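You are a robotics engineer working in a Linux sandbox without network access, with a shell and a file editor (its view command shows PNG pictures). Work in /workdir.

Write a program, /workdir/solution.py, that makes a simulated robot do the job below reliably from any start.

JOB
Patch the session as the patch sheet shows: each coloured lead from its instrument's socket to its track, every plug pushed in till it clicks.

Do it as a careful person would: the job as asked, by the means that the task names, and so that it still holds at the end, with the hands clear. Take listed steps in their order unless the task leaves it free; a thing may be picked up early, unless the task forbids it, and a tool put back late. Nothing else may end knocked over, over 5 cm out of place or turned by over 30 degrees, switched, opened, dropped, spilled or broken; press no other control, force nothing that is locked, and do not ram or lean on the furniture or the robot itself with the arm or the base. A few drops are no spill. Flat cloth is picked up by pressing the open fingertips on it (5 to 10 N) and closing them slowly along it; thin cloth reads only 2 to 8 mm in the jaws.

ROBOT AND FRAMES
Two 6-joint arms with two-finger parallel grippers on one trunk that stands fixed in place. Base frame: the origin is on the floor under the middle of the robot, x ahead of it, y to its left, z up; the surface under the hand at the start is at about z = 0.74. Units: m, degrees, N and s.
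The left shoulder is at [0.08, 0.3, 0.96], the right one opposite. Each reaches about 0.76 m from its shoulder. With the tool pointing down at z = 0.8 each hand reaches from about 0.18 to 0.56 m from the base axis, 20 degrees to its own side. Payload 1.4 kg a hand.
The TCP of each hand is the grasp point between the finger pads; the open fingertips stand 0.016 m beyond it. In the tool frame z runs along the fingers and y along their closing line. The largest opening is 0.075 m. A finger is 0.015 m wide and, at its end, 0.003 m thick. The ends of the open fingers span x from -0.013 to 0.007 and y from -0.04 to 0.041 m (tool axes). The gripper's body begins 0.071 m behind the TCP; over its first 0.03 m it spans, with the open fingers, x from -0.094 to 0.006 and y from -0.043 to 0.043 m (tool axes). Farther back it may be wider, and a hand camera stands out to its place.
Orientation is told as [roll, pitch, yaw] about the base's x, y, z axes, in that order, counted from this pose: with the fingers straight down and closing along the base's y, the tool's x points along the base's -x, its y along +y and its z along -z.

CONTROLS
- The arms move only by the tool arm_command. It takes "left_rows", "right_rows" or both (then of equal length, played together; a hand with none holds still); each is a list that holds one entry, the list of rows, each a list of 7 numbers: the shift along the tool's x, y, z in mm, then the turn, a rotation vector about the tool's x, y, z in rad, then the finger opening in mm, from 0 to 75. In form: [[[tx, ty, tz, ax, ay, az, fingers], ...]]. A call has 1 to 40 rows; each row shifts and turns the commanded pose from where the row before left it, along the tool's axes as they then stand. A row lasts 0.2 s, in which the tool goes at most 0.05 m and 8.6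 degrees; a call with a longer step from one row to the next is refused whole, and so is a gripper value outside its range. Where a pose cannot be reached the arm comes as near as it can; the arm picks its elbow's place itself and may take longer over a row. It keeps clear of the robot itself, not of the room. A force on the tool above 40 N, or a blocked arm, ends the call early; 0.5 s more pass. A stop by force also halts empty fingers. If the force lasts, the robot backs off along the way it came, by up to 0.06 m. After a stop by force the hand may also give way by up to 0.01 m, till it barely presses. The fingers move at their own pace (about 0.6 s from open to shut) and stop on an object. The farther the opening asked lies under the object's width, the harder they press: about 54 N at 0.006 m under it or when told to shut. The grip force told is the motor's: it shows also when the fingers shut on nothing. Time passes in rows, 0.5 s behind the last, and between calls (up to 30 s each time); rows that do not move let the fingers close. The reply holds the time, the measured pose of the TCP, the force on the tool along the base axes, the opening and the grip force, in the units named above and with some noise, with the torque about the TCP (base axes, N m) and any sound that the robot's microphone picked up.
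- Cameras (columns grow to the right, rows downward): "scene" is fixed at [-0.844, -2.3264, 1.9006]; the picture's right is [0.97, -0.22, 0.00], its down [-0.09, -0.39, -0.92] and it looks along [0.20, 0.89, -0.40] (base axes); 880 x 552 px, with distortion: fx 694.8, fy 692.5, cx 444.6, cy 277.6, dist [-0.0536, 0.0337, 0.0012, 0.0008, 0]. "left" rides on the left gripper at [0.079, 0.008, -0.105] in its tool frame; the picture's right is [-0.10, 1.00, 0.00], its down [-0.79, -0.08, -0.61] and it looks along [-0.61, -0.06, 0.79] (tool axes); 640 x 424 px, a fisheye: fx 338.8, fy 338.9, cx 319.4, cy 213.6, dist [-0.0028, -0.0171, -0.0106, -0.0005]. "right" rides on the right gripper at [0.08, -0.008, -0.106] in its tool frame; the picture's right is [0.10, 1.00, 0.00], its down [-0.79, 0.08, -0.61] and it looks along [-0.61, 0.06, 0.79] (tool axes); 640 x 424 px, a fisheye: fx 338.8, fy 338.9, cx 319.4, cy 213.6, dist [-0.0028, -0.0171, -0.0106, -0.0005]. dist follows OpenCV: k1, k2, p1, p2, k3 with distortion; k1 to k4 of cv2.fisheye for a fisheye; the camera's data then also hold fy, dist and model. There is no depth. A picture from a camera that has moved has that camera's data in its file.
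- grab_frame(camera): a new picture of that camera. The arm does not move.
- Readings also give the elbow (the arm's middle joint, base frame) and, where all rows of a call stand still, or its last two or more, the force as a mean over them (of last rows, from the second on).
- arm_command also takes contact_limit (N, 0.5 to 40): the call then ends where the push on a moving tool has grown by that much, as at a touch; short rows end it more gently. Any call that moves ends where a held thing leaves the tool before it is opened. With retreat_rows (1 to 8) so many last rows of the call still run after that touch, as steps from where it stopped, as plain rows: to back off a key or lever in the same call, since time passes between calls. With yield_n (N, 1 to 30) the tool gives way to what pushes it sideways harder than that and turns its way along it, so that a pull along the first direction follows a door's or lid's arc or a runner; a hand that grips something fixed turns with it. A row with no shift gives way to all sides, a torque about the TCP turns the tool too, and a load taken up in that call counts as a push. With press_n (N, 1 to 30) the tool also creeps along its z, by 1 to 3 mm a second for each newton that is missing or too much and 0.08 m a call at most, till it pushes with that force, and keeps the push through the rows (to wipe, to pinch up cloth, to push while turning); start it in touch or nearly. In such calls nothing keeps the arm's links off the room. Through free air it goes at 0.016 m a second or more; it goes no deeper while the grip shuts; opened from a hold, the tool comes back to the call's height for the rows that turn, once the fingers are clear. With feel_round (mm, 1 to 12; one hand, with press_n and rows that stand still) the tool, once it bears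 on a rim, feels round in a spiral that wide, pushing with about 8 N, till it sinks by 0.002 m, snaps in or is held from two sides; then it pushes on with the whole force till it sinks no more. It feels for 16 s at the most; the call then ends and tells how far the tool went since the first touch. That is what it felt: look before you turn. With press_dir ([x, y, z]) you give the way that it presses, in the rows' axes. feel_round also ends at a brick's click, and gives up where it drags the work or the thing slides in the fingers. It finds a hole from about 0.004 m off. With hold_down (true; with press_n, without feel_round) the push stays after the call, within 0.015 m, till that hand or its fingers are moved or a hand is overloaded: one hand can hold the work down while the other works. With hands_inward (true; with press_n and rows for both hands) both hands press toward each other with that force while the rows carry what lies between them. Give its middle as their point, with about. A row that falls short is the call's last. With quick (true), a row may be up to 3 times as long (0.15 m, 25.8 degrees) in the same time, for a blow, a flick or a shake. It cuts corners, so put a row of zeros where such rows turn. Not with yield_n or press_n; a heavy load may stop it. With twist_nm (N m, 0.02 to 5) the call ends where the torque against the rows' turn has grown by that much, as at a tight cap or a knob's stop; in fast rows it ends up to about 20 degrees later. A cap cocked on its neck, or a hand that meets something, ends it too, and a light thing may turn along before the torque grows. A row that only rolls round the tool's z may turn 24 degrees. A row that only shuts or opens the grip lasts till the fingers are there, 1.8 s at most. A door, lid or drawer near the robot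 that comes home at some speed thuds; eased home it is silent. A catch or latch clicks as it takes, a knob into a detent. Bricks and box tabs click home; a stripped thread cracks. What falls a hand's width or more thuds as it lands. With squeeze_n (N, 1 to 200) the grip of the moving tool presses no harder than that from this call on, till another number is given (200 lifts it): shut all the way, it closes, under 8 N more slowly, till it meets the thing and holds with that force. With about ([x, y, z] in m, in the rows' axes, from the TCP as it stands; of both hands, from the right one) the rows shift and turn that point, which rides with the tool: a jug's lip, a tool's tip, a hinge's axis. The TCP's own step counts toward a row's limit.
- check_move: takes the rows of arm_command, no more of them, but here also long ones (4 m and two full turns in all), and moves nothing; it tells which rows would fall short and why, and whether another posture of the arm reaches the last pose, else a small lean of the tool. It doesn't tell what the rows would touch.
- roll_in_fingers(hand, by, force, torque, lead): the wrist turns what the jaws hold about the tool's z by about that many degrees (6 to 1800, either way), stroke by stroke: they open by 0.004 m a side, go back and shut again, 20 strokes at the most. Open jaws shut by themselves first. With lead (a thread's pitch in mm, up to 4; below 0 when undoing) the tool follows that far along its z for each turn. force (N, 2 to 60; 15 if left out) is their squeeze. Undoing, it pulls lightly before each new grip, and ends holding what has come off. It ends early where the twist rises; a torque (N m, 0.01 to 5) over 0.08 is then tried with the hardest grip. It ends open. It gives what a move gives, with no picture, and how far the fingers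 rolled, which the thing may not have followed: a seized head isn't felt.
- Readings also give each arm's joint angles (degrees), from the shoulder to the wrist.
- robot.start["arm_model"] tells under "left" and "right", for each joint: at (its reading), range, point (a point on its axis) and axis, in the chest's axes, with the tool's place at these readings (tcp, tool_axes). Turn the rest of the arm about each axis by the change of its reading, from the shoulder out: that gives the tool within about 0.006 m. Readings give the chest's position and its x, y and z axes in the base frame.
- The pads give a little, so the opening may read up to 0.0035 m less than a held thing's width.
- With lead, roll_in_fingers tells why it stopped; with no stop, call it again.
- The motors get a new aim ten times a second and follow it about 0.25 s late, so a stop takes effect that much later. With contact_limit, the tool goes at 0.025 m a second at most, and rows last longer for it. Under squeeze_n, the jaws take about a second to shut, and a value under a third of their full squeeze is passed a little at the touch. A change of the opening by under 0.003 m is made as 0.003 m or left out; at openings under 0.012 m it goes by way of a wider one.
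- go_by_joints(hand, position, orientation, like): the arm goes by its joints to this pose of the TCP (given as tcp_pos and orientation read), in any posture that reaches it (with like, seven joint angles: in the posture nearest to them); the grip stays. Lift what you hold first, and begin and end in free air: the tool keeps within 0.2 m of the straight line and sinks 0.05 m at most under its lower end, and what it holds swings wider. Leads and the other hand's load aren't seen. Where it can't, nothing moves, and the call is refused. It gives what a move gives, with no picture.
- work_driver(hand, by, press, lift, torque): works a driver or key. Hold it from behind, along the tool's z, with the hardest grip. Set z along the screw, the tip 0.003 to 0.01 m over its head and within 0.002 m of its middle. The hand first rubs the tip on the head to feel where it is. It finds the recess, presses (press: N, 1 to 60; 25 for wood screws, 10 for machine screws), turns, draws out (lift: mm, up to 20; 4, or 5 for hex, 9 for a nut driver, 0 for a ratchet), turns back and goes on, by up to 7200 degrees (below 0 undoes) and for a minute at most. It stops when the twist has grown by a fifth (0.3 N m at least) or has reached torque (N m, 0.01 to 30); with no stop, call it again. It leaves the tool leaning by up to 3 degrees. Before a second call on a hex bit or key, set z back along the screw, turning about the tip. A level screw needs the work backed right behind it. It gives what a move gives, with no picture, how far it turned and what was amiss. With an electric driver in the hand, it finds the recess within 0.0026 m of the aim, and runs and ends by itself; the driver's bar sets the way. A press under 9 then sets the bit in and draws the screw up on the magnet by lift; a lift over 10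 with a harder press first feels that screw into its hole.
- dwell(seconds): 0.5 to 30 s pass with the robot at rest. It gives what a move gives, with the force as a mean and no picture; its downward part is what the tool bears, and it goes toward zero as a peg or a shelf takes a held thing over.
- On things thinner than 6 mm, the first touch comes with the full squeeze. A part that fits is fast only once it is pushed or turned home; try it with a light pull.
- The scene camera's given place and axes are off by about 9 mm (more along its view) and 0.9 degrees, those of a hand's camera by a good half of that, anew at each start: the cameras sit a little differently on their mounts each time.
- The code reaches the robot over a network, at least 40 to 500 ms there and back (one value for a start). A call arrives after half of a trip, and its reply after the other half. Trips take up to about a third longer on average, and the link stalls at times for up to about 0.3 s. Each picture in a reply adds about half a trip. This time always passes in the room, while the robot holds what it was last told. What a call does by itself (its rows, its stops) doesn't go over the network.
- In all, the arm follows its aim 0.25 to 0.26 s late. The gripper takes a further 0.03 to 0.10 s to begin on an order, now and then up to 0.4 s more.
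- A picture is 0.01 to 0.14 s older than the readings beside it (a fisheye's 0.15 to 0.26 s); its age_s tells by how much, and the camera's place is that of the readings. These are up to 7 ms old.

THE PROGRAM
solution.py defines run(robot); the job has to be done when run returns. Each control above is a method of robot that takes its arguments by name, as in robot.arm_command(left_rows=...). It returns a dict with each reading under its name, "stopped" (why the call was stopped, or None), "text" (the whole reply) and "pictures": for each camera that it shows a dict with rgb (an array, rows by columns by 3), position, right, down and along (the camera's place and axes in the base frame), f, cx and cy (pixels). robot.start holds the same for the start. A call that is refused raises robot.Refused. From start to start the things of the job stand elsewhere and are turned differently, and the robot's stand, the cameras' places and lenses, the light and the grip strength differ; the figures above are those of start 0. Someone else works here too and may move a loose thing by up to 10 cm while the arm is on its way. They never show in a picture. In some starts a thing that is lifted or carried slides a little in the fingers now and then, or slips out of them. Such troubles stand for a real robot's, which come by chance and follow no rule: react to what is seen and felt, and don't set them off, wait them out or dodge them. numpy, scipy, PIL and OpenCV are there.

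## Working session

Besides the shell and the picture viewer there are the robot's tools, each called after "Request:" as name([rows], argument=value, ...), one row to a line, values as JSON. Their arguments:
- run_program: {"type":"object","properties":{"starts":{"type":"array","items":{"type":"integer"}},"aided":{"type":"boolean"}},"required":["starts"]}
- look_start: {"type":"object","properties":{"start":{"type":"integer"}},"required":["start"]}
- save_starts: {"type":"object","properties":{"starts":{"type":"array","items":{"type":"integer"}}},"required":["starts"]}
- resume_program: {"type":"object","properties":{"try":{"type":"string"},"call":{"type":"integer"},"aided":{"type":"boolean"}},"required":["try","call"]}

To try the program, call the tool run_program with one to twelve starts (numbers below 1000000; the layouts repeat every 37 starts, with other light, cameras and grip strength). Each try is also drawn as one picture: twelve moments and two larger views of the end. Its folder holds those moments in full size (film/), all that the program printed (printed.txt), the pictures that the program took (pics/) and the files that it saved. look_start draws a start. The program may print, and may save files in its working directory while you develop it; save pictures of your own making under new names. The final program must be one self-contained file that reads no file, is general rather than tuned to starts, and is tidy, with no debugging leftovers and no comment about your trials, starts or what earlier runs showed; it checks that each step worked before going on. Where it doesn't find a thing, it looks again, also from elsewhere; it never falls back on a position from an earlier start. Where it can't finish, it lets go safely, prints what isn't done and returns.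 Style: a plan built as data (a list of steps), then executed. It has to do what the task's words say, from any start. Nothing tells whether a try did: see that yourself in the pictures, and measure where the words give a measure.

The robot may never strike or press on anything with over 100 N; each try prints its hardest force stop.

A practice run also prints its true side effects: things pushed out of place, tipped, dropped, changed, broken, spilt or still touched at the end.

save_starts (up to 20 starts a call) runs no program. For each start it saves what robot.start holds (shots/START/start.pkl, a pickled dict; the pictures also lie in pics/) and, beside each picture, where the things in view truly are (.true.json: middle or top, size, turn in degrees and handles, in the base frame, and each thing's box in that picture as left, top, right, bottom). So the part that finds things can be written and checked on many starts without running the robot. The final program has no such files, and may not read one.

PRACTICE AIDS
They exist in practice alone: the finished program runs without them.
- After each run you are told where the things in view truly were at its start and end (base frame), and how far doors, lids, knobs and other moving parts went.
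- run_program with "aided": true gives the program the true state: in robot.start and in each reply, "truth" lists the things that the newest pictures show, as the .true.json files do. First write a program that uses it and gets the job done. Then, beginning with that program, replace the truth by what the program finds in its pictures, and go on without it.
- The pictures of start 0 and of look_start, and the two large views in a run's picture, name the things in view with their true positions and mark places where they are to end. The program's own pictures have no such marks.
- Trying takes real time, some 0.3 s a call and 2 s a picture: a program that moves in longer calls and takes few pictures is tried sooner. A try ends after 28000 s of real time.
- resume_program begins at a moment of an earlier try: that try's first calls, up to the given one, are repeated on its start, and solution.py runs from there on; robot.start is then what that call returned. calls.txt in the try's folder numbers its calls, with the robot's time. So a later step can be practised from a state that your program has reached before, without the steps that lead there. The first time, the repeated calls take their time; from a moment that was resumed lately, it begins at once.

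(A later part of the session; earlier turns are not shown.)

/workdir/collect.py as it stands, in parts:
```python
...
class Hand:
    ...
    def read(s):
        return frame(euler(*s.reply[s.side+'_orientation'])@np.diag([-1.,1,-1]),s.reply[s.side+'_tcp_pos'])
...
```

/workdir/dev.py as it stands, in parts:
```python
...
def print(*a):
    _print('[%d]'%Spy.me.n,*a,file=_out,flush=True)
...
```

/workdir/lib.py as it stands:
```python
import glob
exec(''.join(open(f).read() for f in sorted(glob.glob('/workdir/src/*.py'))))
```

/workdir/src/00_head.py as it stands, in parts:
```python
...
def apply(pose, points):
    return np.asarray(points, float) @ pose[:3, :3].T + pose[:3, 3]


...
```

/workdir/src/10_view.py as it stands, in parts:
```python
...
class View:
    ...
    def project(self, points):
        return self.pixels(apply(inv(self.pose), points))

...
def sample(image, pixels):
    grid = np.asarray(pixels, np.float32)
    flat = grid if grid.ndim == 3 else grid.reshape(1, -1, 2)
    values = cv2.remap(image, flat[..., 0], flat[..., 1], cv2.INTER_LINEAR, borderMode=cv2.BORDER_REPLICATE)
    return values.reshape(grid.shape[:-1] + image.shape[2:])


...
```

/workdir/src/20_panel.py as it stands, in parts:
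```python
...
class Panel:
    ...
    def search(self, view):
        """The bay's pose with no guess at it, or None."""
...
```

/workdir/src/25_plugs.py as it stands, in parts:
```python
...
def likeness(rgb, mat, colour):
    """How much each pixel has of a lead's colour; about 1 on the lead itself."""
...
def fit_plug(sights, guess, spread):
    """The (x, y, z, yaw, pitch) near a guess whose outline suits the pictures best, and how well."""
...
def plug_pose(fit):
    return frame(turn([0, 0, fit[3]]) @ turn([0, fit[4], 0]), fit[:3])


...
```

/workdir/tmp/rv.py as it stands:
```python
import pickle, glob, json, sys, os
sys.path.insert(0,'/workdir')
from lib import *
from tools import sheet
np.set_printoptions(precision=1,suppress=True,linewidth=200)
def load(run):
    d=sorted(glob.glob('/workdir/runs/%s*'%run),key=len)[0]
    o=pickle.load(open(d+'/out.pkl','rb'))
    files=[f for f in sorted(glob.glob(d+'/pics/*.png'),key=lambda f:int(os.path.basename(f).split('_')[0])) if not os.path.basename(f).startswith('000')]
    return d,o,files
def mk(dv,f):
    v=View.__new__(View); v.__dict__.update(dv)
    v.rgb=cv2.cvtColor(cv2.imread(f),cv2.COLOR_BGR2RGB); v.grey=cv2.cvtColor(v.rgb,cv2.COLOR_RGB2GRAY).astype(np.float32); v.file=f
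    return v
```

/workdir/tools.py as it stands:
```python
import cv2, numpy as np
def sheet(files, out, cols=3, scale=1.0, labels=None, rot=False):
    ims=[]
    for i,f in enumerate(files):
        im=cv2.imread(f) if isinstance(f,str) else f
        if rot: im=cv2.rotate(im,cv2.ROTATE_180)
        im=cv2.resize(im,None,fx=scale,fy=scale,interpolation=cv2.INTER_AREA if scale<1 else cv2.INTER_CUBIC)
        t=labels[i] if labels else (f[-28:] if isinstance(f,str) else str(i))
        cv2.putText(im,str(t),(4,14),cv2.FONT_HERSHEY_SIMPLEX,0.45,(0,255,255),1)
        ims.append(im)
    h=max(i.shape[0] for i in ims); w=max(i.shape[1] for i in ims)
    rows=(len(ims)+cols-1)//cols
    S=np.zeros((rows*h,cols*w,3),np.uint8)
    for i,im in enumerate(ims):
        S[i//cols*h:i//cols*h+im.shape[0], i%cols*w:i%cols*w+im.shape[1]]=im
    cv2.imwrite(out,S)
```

View /workdir/tmp/o.png

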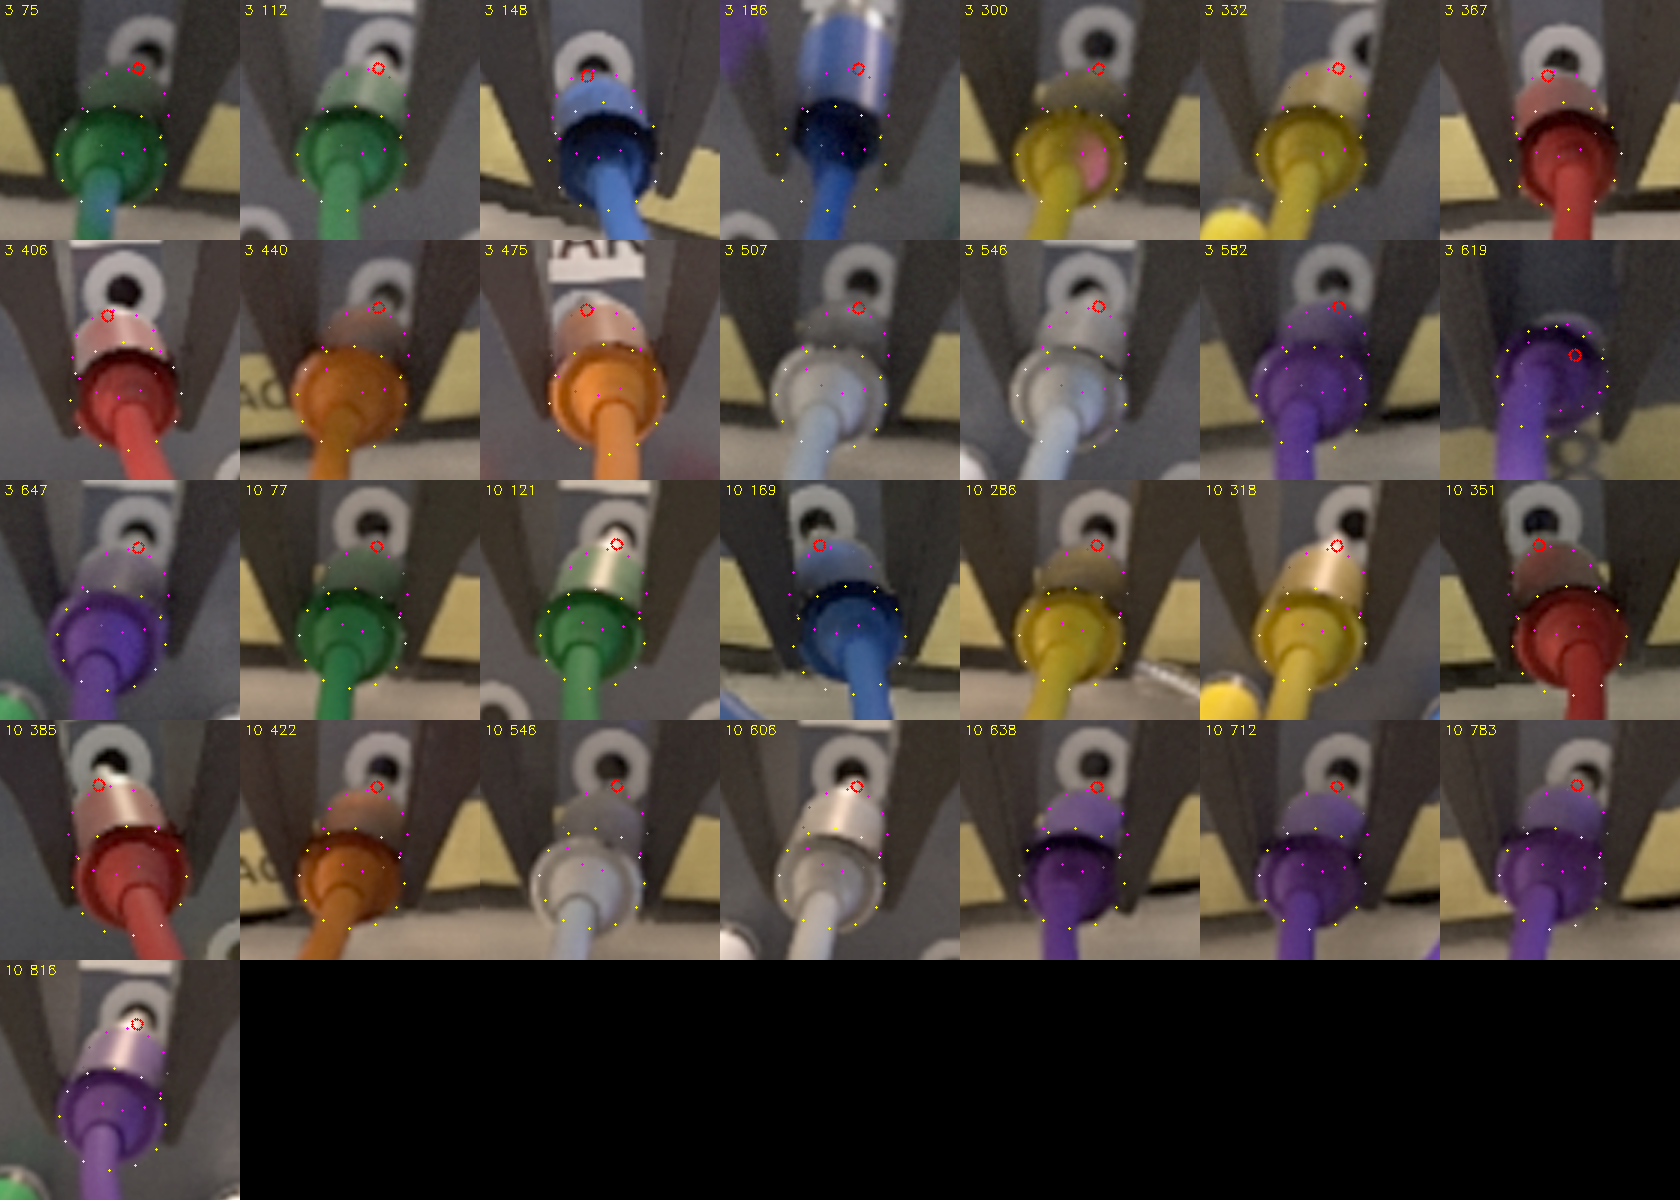

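```bash
cd /workdir && ls shots | head -40 | tr '\n' ' '; python3 - <<'E'
import json,glob
for s in (10,12,22,26,0):
    seen={}
    for f in glob.glob(f'/workdir/shots/{s}/**/*.true.json',recursive=True):
        d=json.load(open(f))
        for t in (d if isinstance(d,list) else d.get('things',d)):
            if isinstance(t,dict) and 'plug' not in t.get('name','') and 'lead' not in t.get('name',''): seen[t['name']]={k:v for k,v in t.items() if k not in('name','box')}
    print(s); 
    for k,v in seen.items(): print('  ',k,str(v)[:170])
E
sed -n 1,30p src/55_sheet.py | cut -c1-140
```

```text
0 1 10 11 12 13 14 15 16 17 18 19 2 20 21 22 23 24 25 26 27 28 29 3 30 31 32 33 34 35 36 4 5 6 7 8 9 10
12
22
26
0


# ---------------------------------------------------------------- reading the patch sheet

def runs(mask, gap):
    """The (start, end) of each stretch of true values, with gaps up to the given length bridged."""
    places = np.nonzero(mask)[0]
    parts = np.split(places, np.nonzero(np.diff(places) > gap)[0] + 1)
    return [(part[0], part[-1] + 1) for part in parts if len(part)]


def lettering(grey, size):
    """The dark writing in a cut-out, trimmed and stretched to a (width, height), with a margin."""
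    grey = cv2.resize(grey.astype(np.float32), None, fx=3, fy=3, interpolation=cv2.INTER_CUBIC)
    paper, darkest = np.percentile(grey, (75, 3))
    ink = ramp(-grey, -paper, 1e-3 - darkest).astype(np.float32)
    rows = max(runs(ink.max(1) > 0.6, 1), key=lambda run: run[1] - run[0], default=(0, len(ink)))
    columns = np.nonzero(ink[slice(*rows)].max(0) > 0.55)[0]
    columns = (columns[0], columns[-1] + 1) if len(columns) else (0, ink.shape[1])
    ink[:max(rows[0] - 4, 0)] = ink[rows[1] + 4:] = ink[[0, -1]] = 0
    grid = [low - 0.5 + (np.arange(-3, count + 3) + 0.5) * (high - low) / count
            for (low, high), count in zip((columns, rows), size)]
    return cv2.GaussianBlur(sample(ink, np.stack(np.meshgrid(*grid), -1)), (0, 0), 1.0)


def resemblance(cut, label):
    """How alike two pieces of lettering are, if one may be stretched a little."""
    height, width = cut.shape
    sizes = itertools.product(range(width - 2, width + 3), range(height - 2, height + 3))
    return max(cv2.matchTemplate(cv2.resize(cut, size), label[2:-2, 2:-2], cv2.TM_CCOEFF_NORMED).max() for size in sizes)
```

```bash
cd /workdir && find shots/10 -type f | head; f=$(find shots/10 -name "*scene*true*" | head -1); python3 - <<'E'
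import json,glob,os
for s in (10,12,22,26,0):
    print(s)
    for f in glob.glob(f'/workdir/shots/{s}/pics/*scene*true*'):
        d=json.load(open(f))
        d=d['things'] if isinstance(d,dict) and 'things' in d else d
        for t in (d.items() if isinstance(d,dict) else d):
            x=str(t)
            if 'jack' not in x: print('  ',x[:200])
E
```

```text
shots/10/start.pkl
shots/10/pics/000_scene.png
shots/10/pics/000_left.json
shots/10/pics/000_left.png
shots/10/pics/000_scene.json
shots/10/pics/000_scene.true.json
shots/10/pics/000_right.true.json
shots/10/pics/000_right.png
shots/10/pics/000_left.true.json
shots/10/pics/000_right.json
10
12
22
26
0
```

```bash
cd /workdir && python3 - <<'E'
import json,glob
for s in (10,12,22):
    names=set()
    for f in glob.glob(f'/workdir/shots/{s}/pics/*true*'):
        d=json.load(open(f))
        for t in (d if isinstance(d,list) else sum([v for v in d.values() if isinstance(v,list)],[])):
            x=json.dumps(t)
            if 'plug' not in x and 'lead' not in x: print(s,x[:220])
print(open('/workdir/shots/10/pics/000_right.true.json').read()[:300])
E
sed -n 30,75p src/55_sheet.py | cut -c1-140
```

```text
{"time_s": 0.0, "things": [{"name": "red jack lead", "centre": [0.267, 0.204, 0.751], "corners": [[0.216, 0.186, 0.75], [0.335, 0.185, 0.755], [0.333, 0.229, 0.755], [0.214, 0.217, 0.75]], "top_z": 0.755, "box": [575, 48, 634, 146]}, {"name": "red jack plug", "centre": [0.367, 0.23, 0.755], "size": 
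    return max(cv2.matchTemplate(cv2.resize(cut, size), label[2:-2, 2:-2], cv2.TM_CCOEFF_NORMED).max() for size in sizes)


def assigned(scores):
    """For each row of scores, a label of its own; None unless that is also the best one for the row."""
    rows, numbers = linear_sum_assignment(-scores)
    print("  match", numbers, scores[rows, numbers].round(2).tolist(), np.sort(scores)[:, -2].round(2).tolist())  # dbg
    return numbers if (numbers == scores.argmax(1)).all() else None


class Sheet:
    """The patch sheet in one picture: rows of a colour swatch, its name, an instrument and a track."""

    WORD, DIGIT = (72, 18), (16, 22)
    PITCH = 30  # pixels from row to row in a flattened strip
    TILT = 20.0

    def __init__(self, view, bay):
        self.view, self.facing = view, heading(bay)
        self.ahead = apply(bay, (0.14, 0, 0.13))

    def swatches(self):
        """The middle of the first coloured swatch, the step from row to row and the number of the last one."""
        span = np.arange(0.34, -0.34, -0.001)
        y, z = np.meshgrid(span, span[140:-180])
        plane = apply(placed(*self.ahead, self.facing, self.TILT), np.stack([0 * y, y, z], -1))
        pixels = self.view.project(plane)
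        rgb = cv2.GaussianBlur(sample(self.view.rgb, pixels), (0, 0), 1.0).astype(np.float32)
        paper = cv2.dilate(cv2.blur(rgb, (3, 3)), np.ones((31, 55), np.uint8))
        ratio = (rgb + 8) / (paper + 8)
        vivid = (np.ptp(ratio, axis=2) > 0.24) & (np.ptp(paper, axis=2) < 0.35 * paper.max(2)) & self.view.inside(pixels)
        vivid = cv2.morphologyEx(np.uint8(vivid), cv2.MORPH_OPEN, np.ones((4, 4), np.uint8))
        _, _, boxes, middles = cv2.connectedComponentsWithStats(vivid)
        width, height, area = boxes[:, 2:].T
        good = (height > 5) & (height < 26) & (width > 0.8 * height) & (width < 2.6 * height) & (area > 0.65 * width * height)
        middles, height, best = middles[good], height[good], ([], [])
        for first, second in itertools.permutations(range(len(middles)), 2):
            step = middles[second] - middles[first]
            if 1.1 * height[first] < step[1] < 2.4 * height[first] and abs(step[0]) < 0.5 * step[1]:
                rows = np.round((middles - middles[first]) @ step / (step @ step))
                near = (norm(middles - middles[first] - rows[:, None] * step, axis=1) < 0.3 * step[1]) & (abs(rows) < 8)
                if near.sum() > len(best[0]):
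                    best = rows[near] - rows[near].min(), middles[near]
        if len(set(best[0])) < 5:
            return None
        rows, places = best[0], sample(plane.astype(np.float32), best[1])
```

```bash
cd /workdir && cat > tmp/e2.py <<'E'
exec(open('tmp/rv.py').read())
ims=[];lab=[]
for run in ('021_start10','021_start12','021_start22'):
    d,o,files=load(run)
    best=None
    for dv,f in zip(o['views'],files):
        if 'overhead' in dv['tag'] and dv['pose'][1,3]>0.3 and dv['n']<200: best=mk(dv,f)
    v=best
    x,y=np.meshgrid(np.arange(-0.1,0.3,0.001),np.arange(0.5,0.0,-0.001))
    im=sample(v.rgb,v.project(np.stack([x,y,0*x-0.008],-1)))[...,::-1].copy()
    for k in (0,80,110,140): cv2.line(im,(100+k,0),(100+k,499),(0,0,255),1)
    ims.append(im);lab.append(run)
sheet(ims,'tmp/o.png',cols=3,labels=lab,rot=False,scale=1)
E
python3 tmp/e2.py
```

```text
Traceback (most recent call last):
  File "/workdir/tmp/e2.py", line 10, in <module>
    im=sample(v.rgb,v.project(np.stack([x,y,0*x-0.008],-1)))[...,::-1].copy()
              ^^^^^
AttributeError: 'NoneType' object has no attribute 'rgb'
```

View /workdir/tmp/o.png

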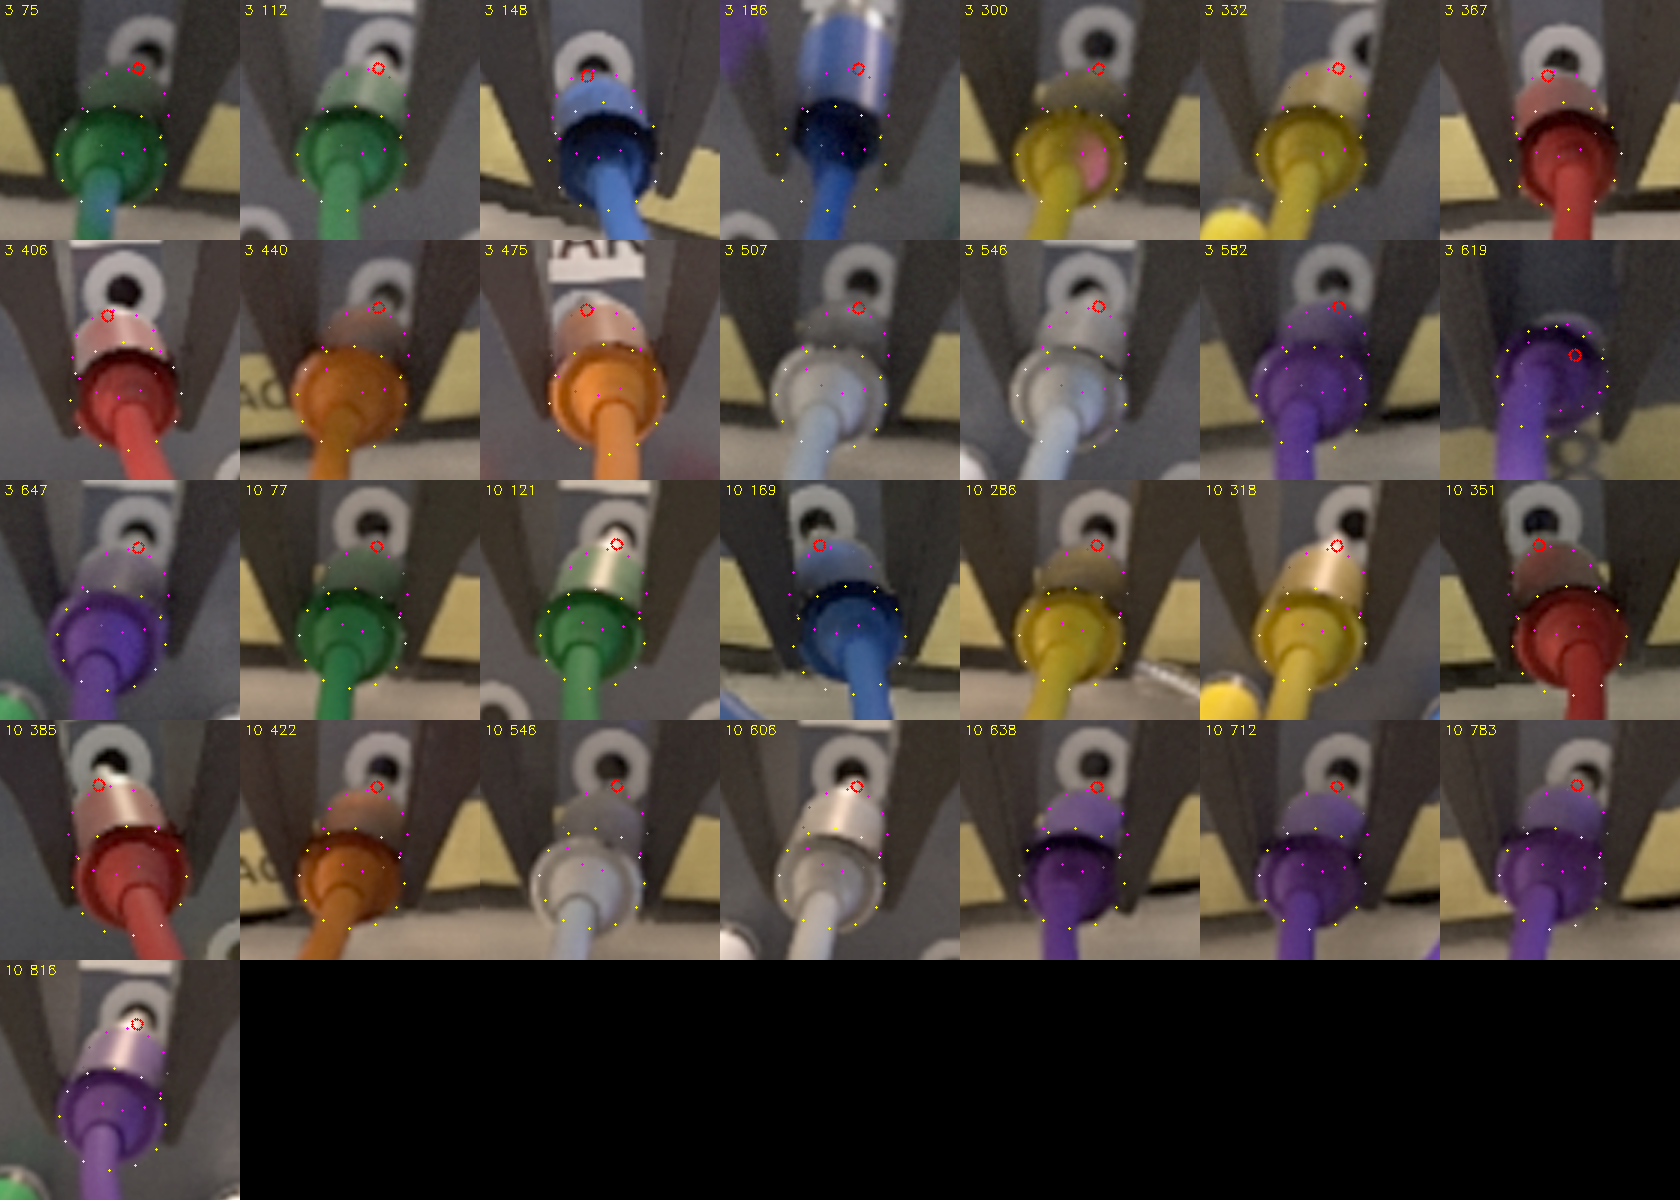

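```bash
cd /workdir && sed -i "s/dv\['pose'\]\[1,3\]>0.3 and dv\['n'\]<200: best=mk(dv,f)/dv['n']<200 and (best is None or dv['pose'][1,3]>best.pose[1,3]): best=mk(dv,f)/" tmp/e2.py && python3 tmp/e2.py && echo ok
```

```text
ok
```

View /workdir/tmp/o.png

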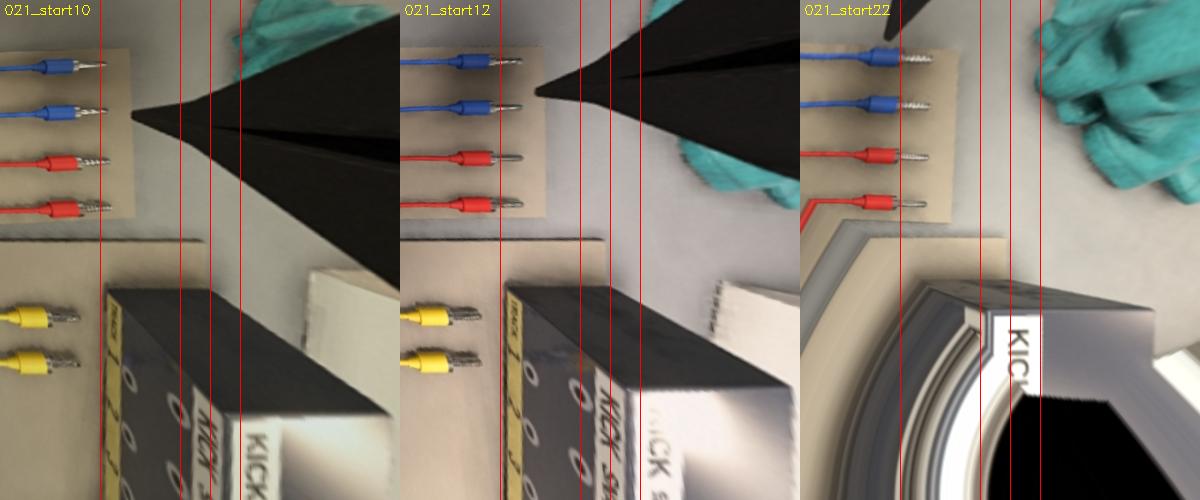

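```bash
cd /workdir && for r in 020_start2 021_start{0,3,5,16,10,12,22}; do echo -n "${r#*start}: "; grep -h "SNAP" runs/$r/log.txt | sed 's/F/ /; s/p/ /; s/[][]/ /g' | awk '{printf "%s@%.0f ", $2,$4}'; grep -h END runs/$r/log.txt | cut -d' ' -f7-9; done; grep -h "hold [12][0-9]" runs/021_start*/log.txt | awk '{print $3}' | sort | uniq -c | tr '\n' ' '
```

```text
2: 23@30 14@29 16@30 20@28 18@28 12@29 18@34 18@30 16@28 10@31 14@30 7@29 16@27 12@21 bay (9, -1,
0: 20@27 8@28 10@24 14@28 11@29 17@29 17@29 20@28 17@30 17@30 17@30 21@30 21@28 17@29 bay (8, -1,
3: 20@28 14@28 8@26 14@28 17@26 11@28 11@28 11@31 11@31 20@35 14@31 17@32 21@37 bay (20, -5,
5: 20@28 11@29 14@27 14@30 25@30 11@30 17@28 11@28 11@28 11@31 17@31 14@30 14@26 14@30 bay (6, -2,
16: 20@28 11@29 14@28 17@33 11@29 11@28 8@28 14@26 14@30 17@29 17@30 17@27 8@30 bay (-7, 9,
10: 14@28 14@31 17@28 17@30 14@30 17@30 14@29 8@27 21@34 14@28 11@28 17@26 bay (6, -1,
12: 14@28 17@27 20@26 22@28 21@27 14@29 17@31 11@30 20@30 14@31 11@29 8@23 17@28 bay (0, 15,
22: 17@27 21@30 11@28 11@29 14@28 8@29 20@32 16@26 17@33 11@30 17@28 20@27 bay (6, -1,
      3 20     101 21.0 
```

```bash
cd /workdir && cat > tmp/e3.py <<'E'
exec(open('tmp/rv.py').read())
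import re
ims=[];lab=[]
for a in sys.argv[1:]:
    run,ns=a.split(':'); ns=[int(n) for n in ns.split(',')]
    d,o,files=load(run); log=open(d+'/log.txt').read().split('\n')
    for i,(dv,f) in enumerate(zip(o['views'],files)):
        if dv['n'] not in ns: continue
        l=[l for l in log if re.match(r'\[(\d+)\] \w+ plug into.*\(-?\d',l) and int(l[1:l.index(']')])<dv['n']][-1]
        col=l.split()[1]; x,y,h=map(int,re.search(r'\((-?\d+), (-?\d+), (-?\d+)\)',l).groups())
        for v in (mk(dv,f),mk(o['views'][i-1],files[i-1])):
            img=likeness(v.rgb,v.mat,col)
            fit,sc=fit_plug([(v,img)],[x/1e3,y/1e3,0.0067,np.radians(h),0],[0.004,0.004,0,0.1,0]); P=plug_pose(fit)
            c=v.project(apply(P,(0.008,0,0))); R=50 if v.n in ns else 38; S=140/R
            M=np.array([[-S,0,S*(c[0]+R)],[0,-S,S*(c[1]+R)]])
            im=cv2.warpAffine(cv2.cvtColor(v.rgb,cv2.COLOR_RGB2BGR),M,(280,280),flags=cv2.INTER_CUBIC)
            a=np.radians(np.arange(0,360,30))
            for x_,r,cc in((-0.013,0.0071,(0,255,255)),(0.013,0.0067,(255,0,255)),(0.047,0.001,(0,0,255))):
                for p in v.project(apply(P,np.c_[0*a+x_,r*np.cos(a),r*np.sin(a)])):
                    q=M@np.r_[p,1]; cv2.circle(im,(int(q[0]),int(q[1])),1,cc,-1)
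            ims.append(im);lab.append('%s %d %.2f %d,%d'%(run[9:],v.n,sc,fit[0]*1e3,fit[1]*1e3))
sheet(ims,'tmp/o.png',cols=6,labels=lab,rot=False,scale=1)
E
python3 tmp/e3.py 021_start10:576,588,600 021_start5:438,451 021_start0:392 021_start16:308 021_start12:825,839
```

```text
(no output)
```

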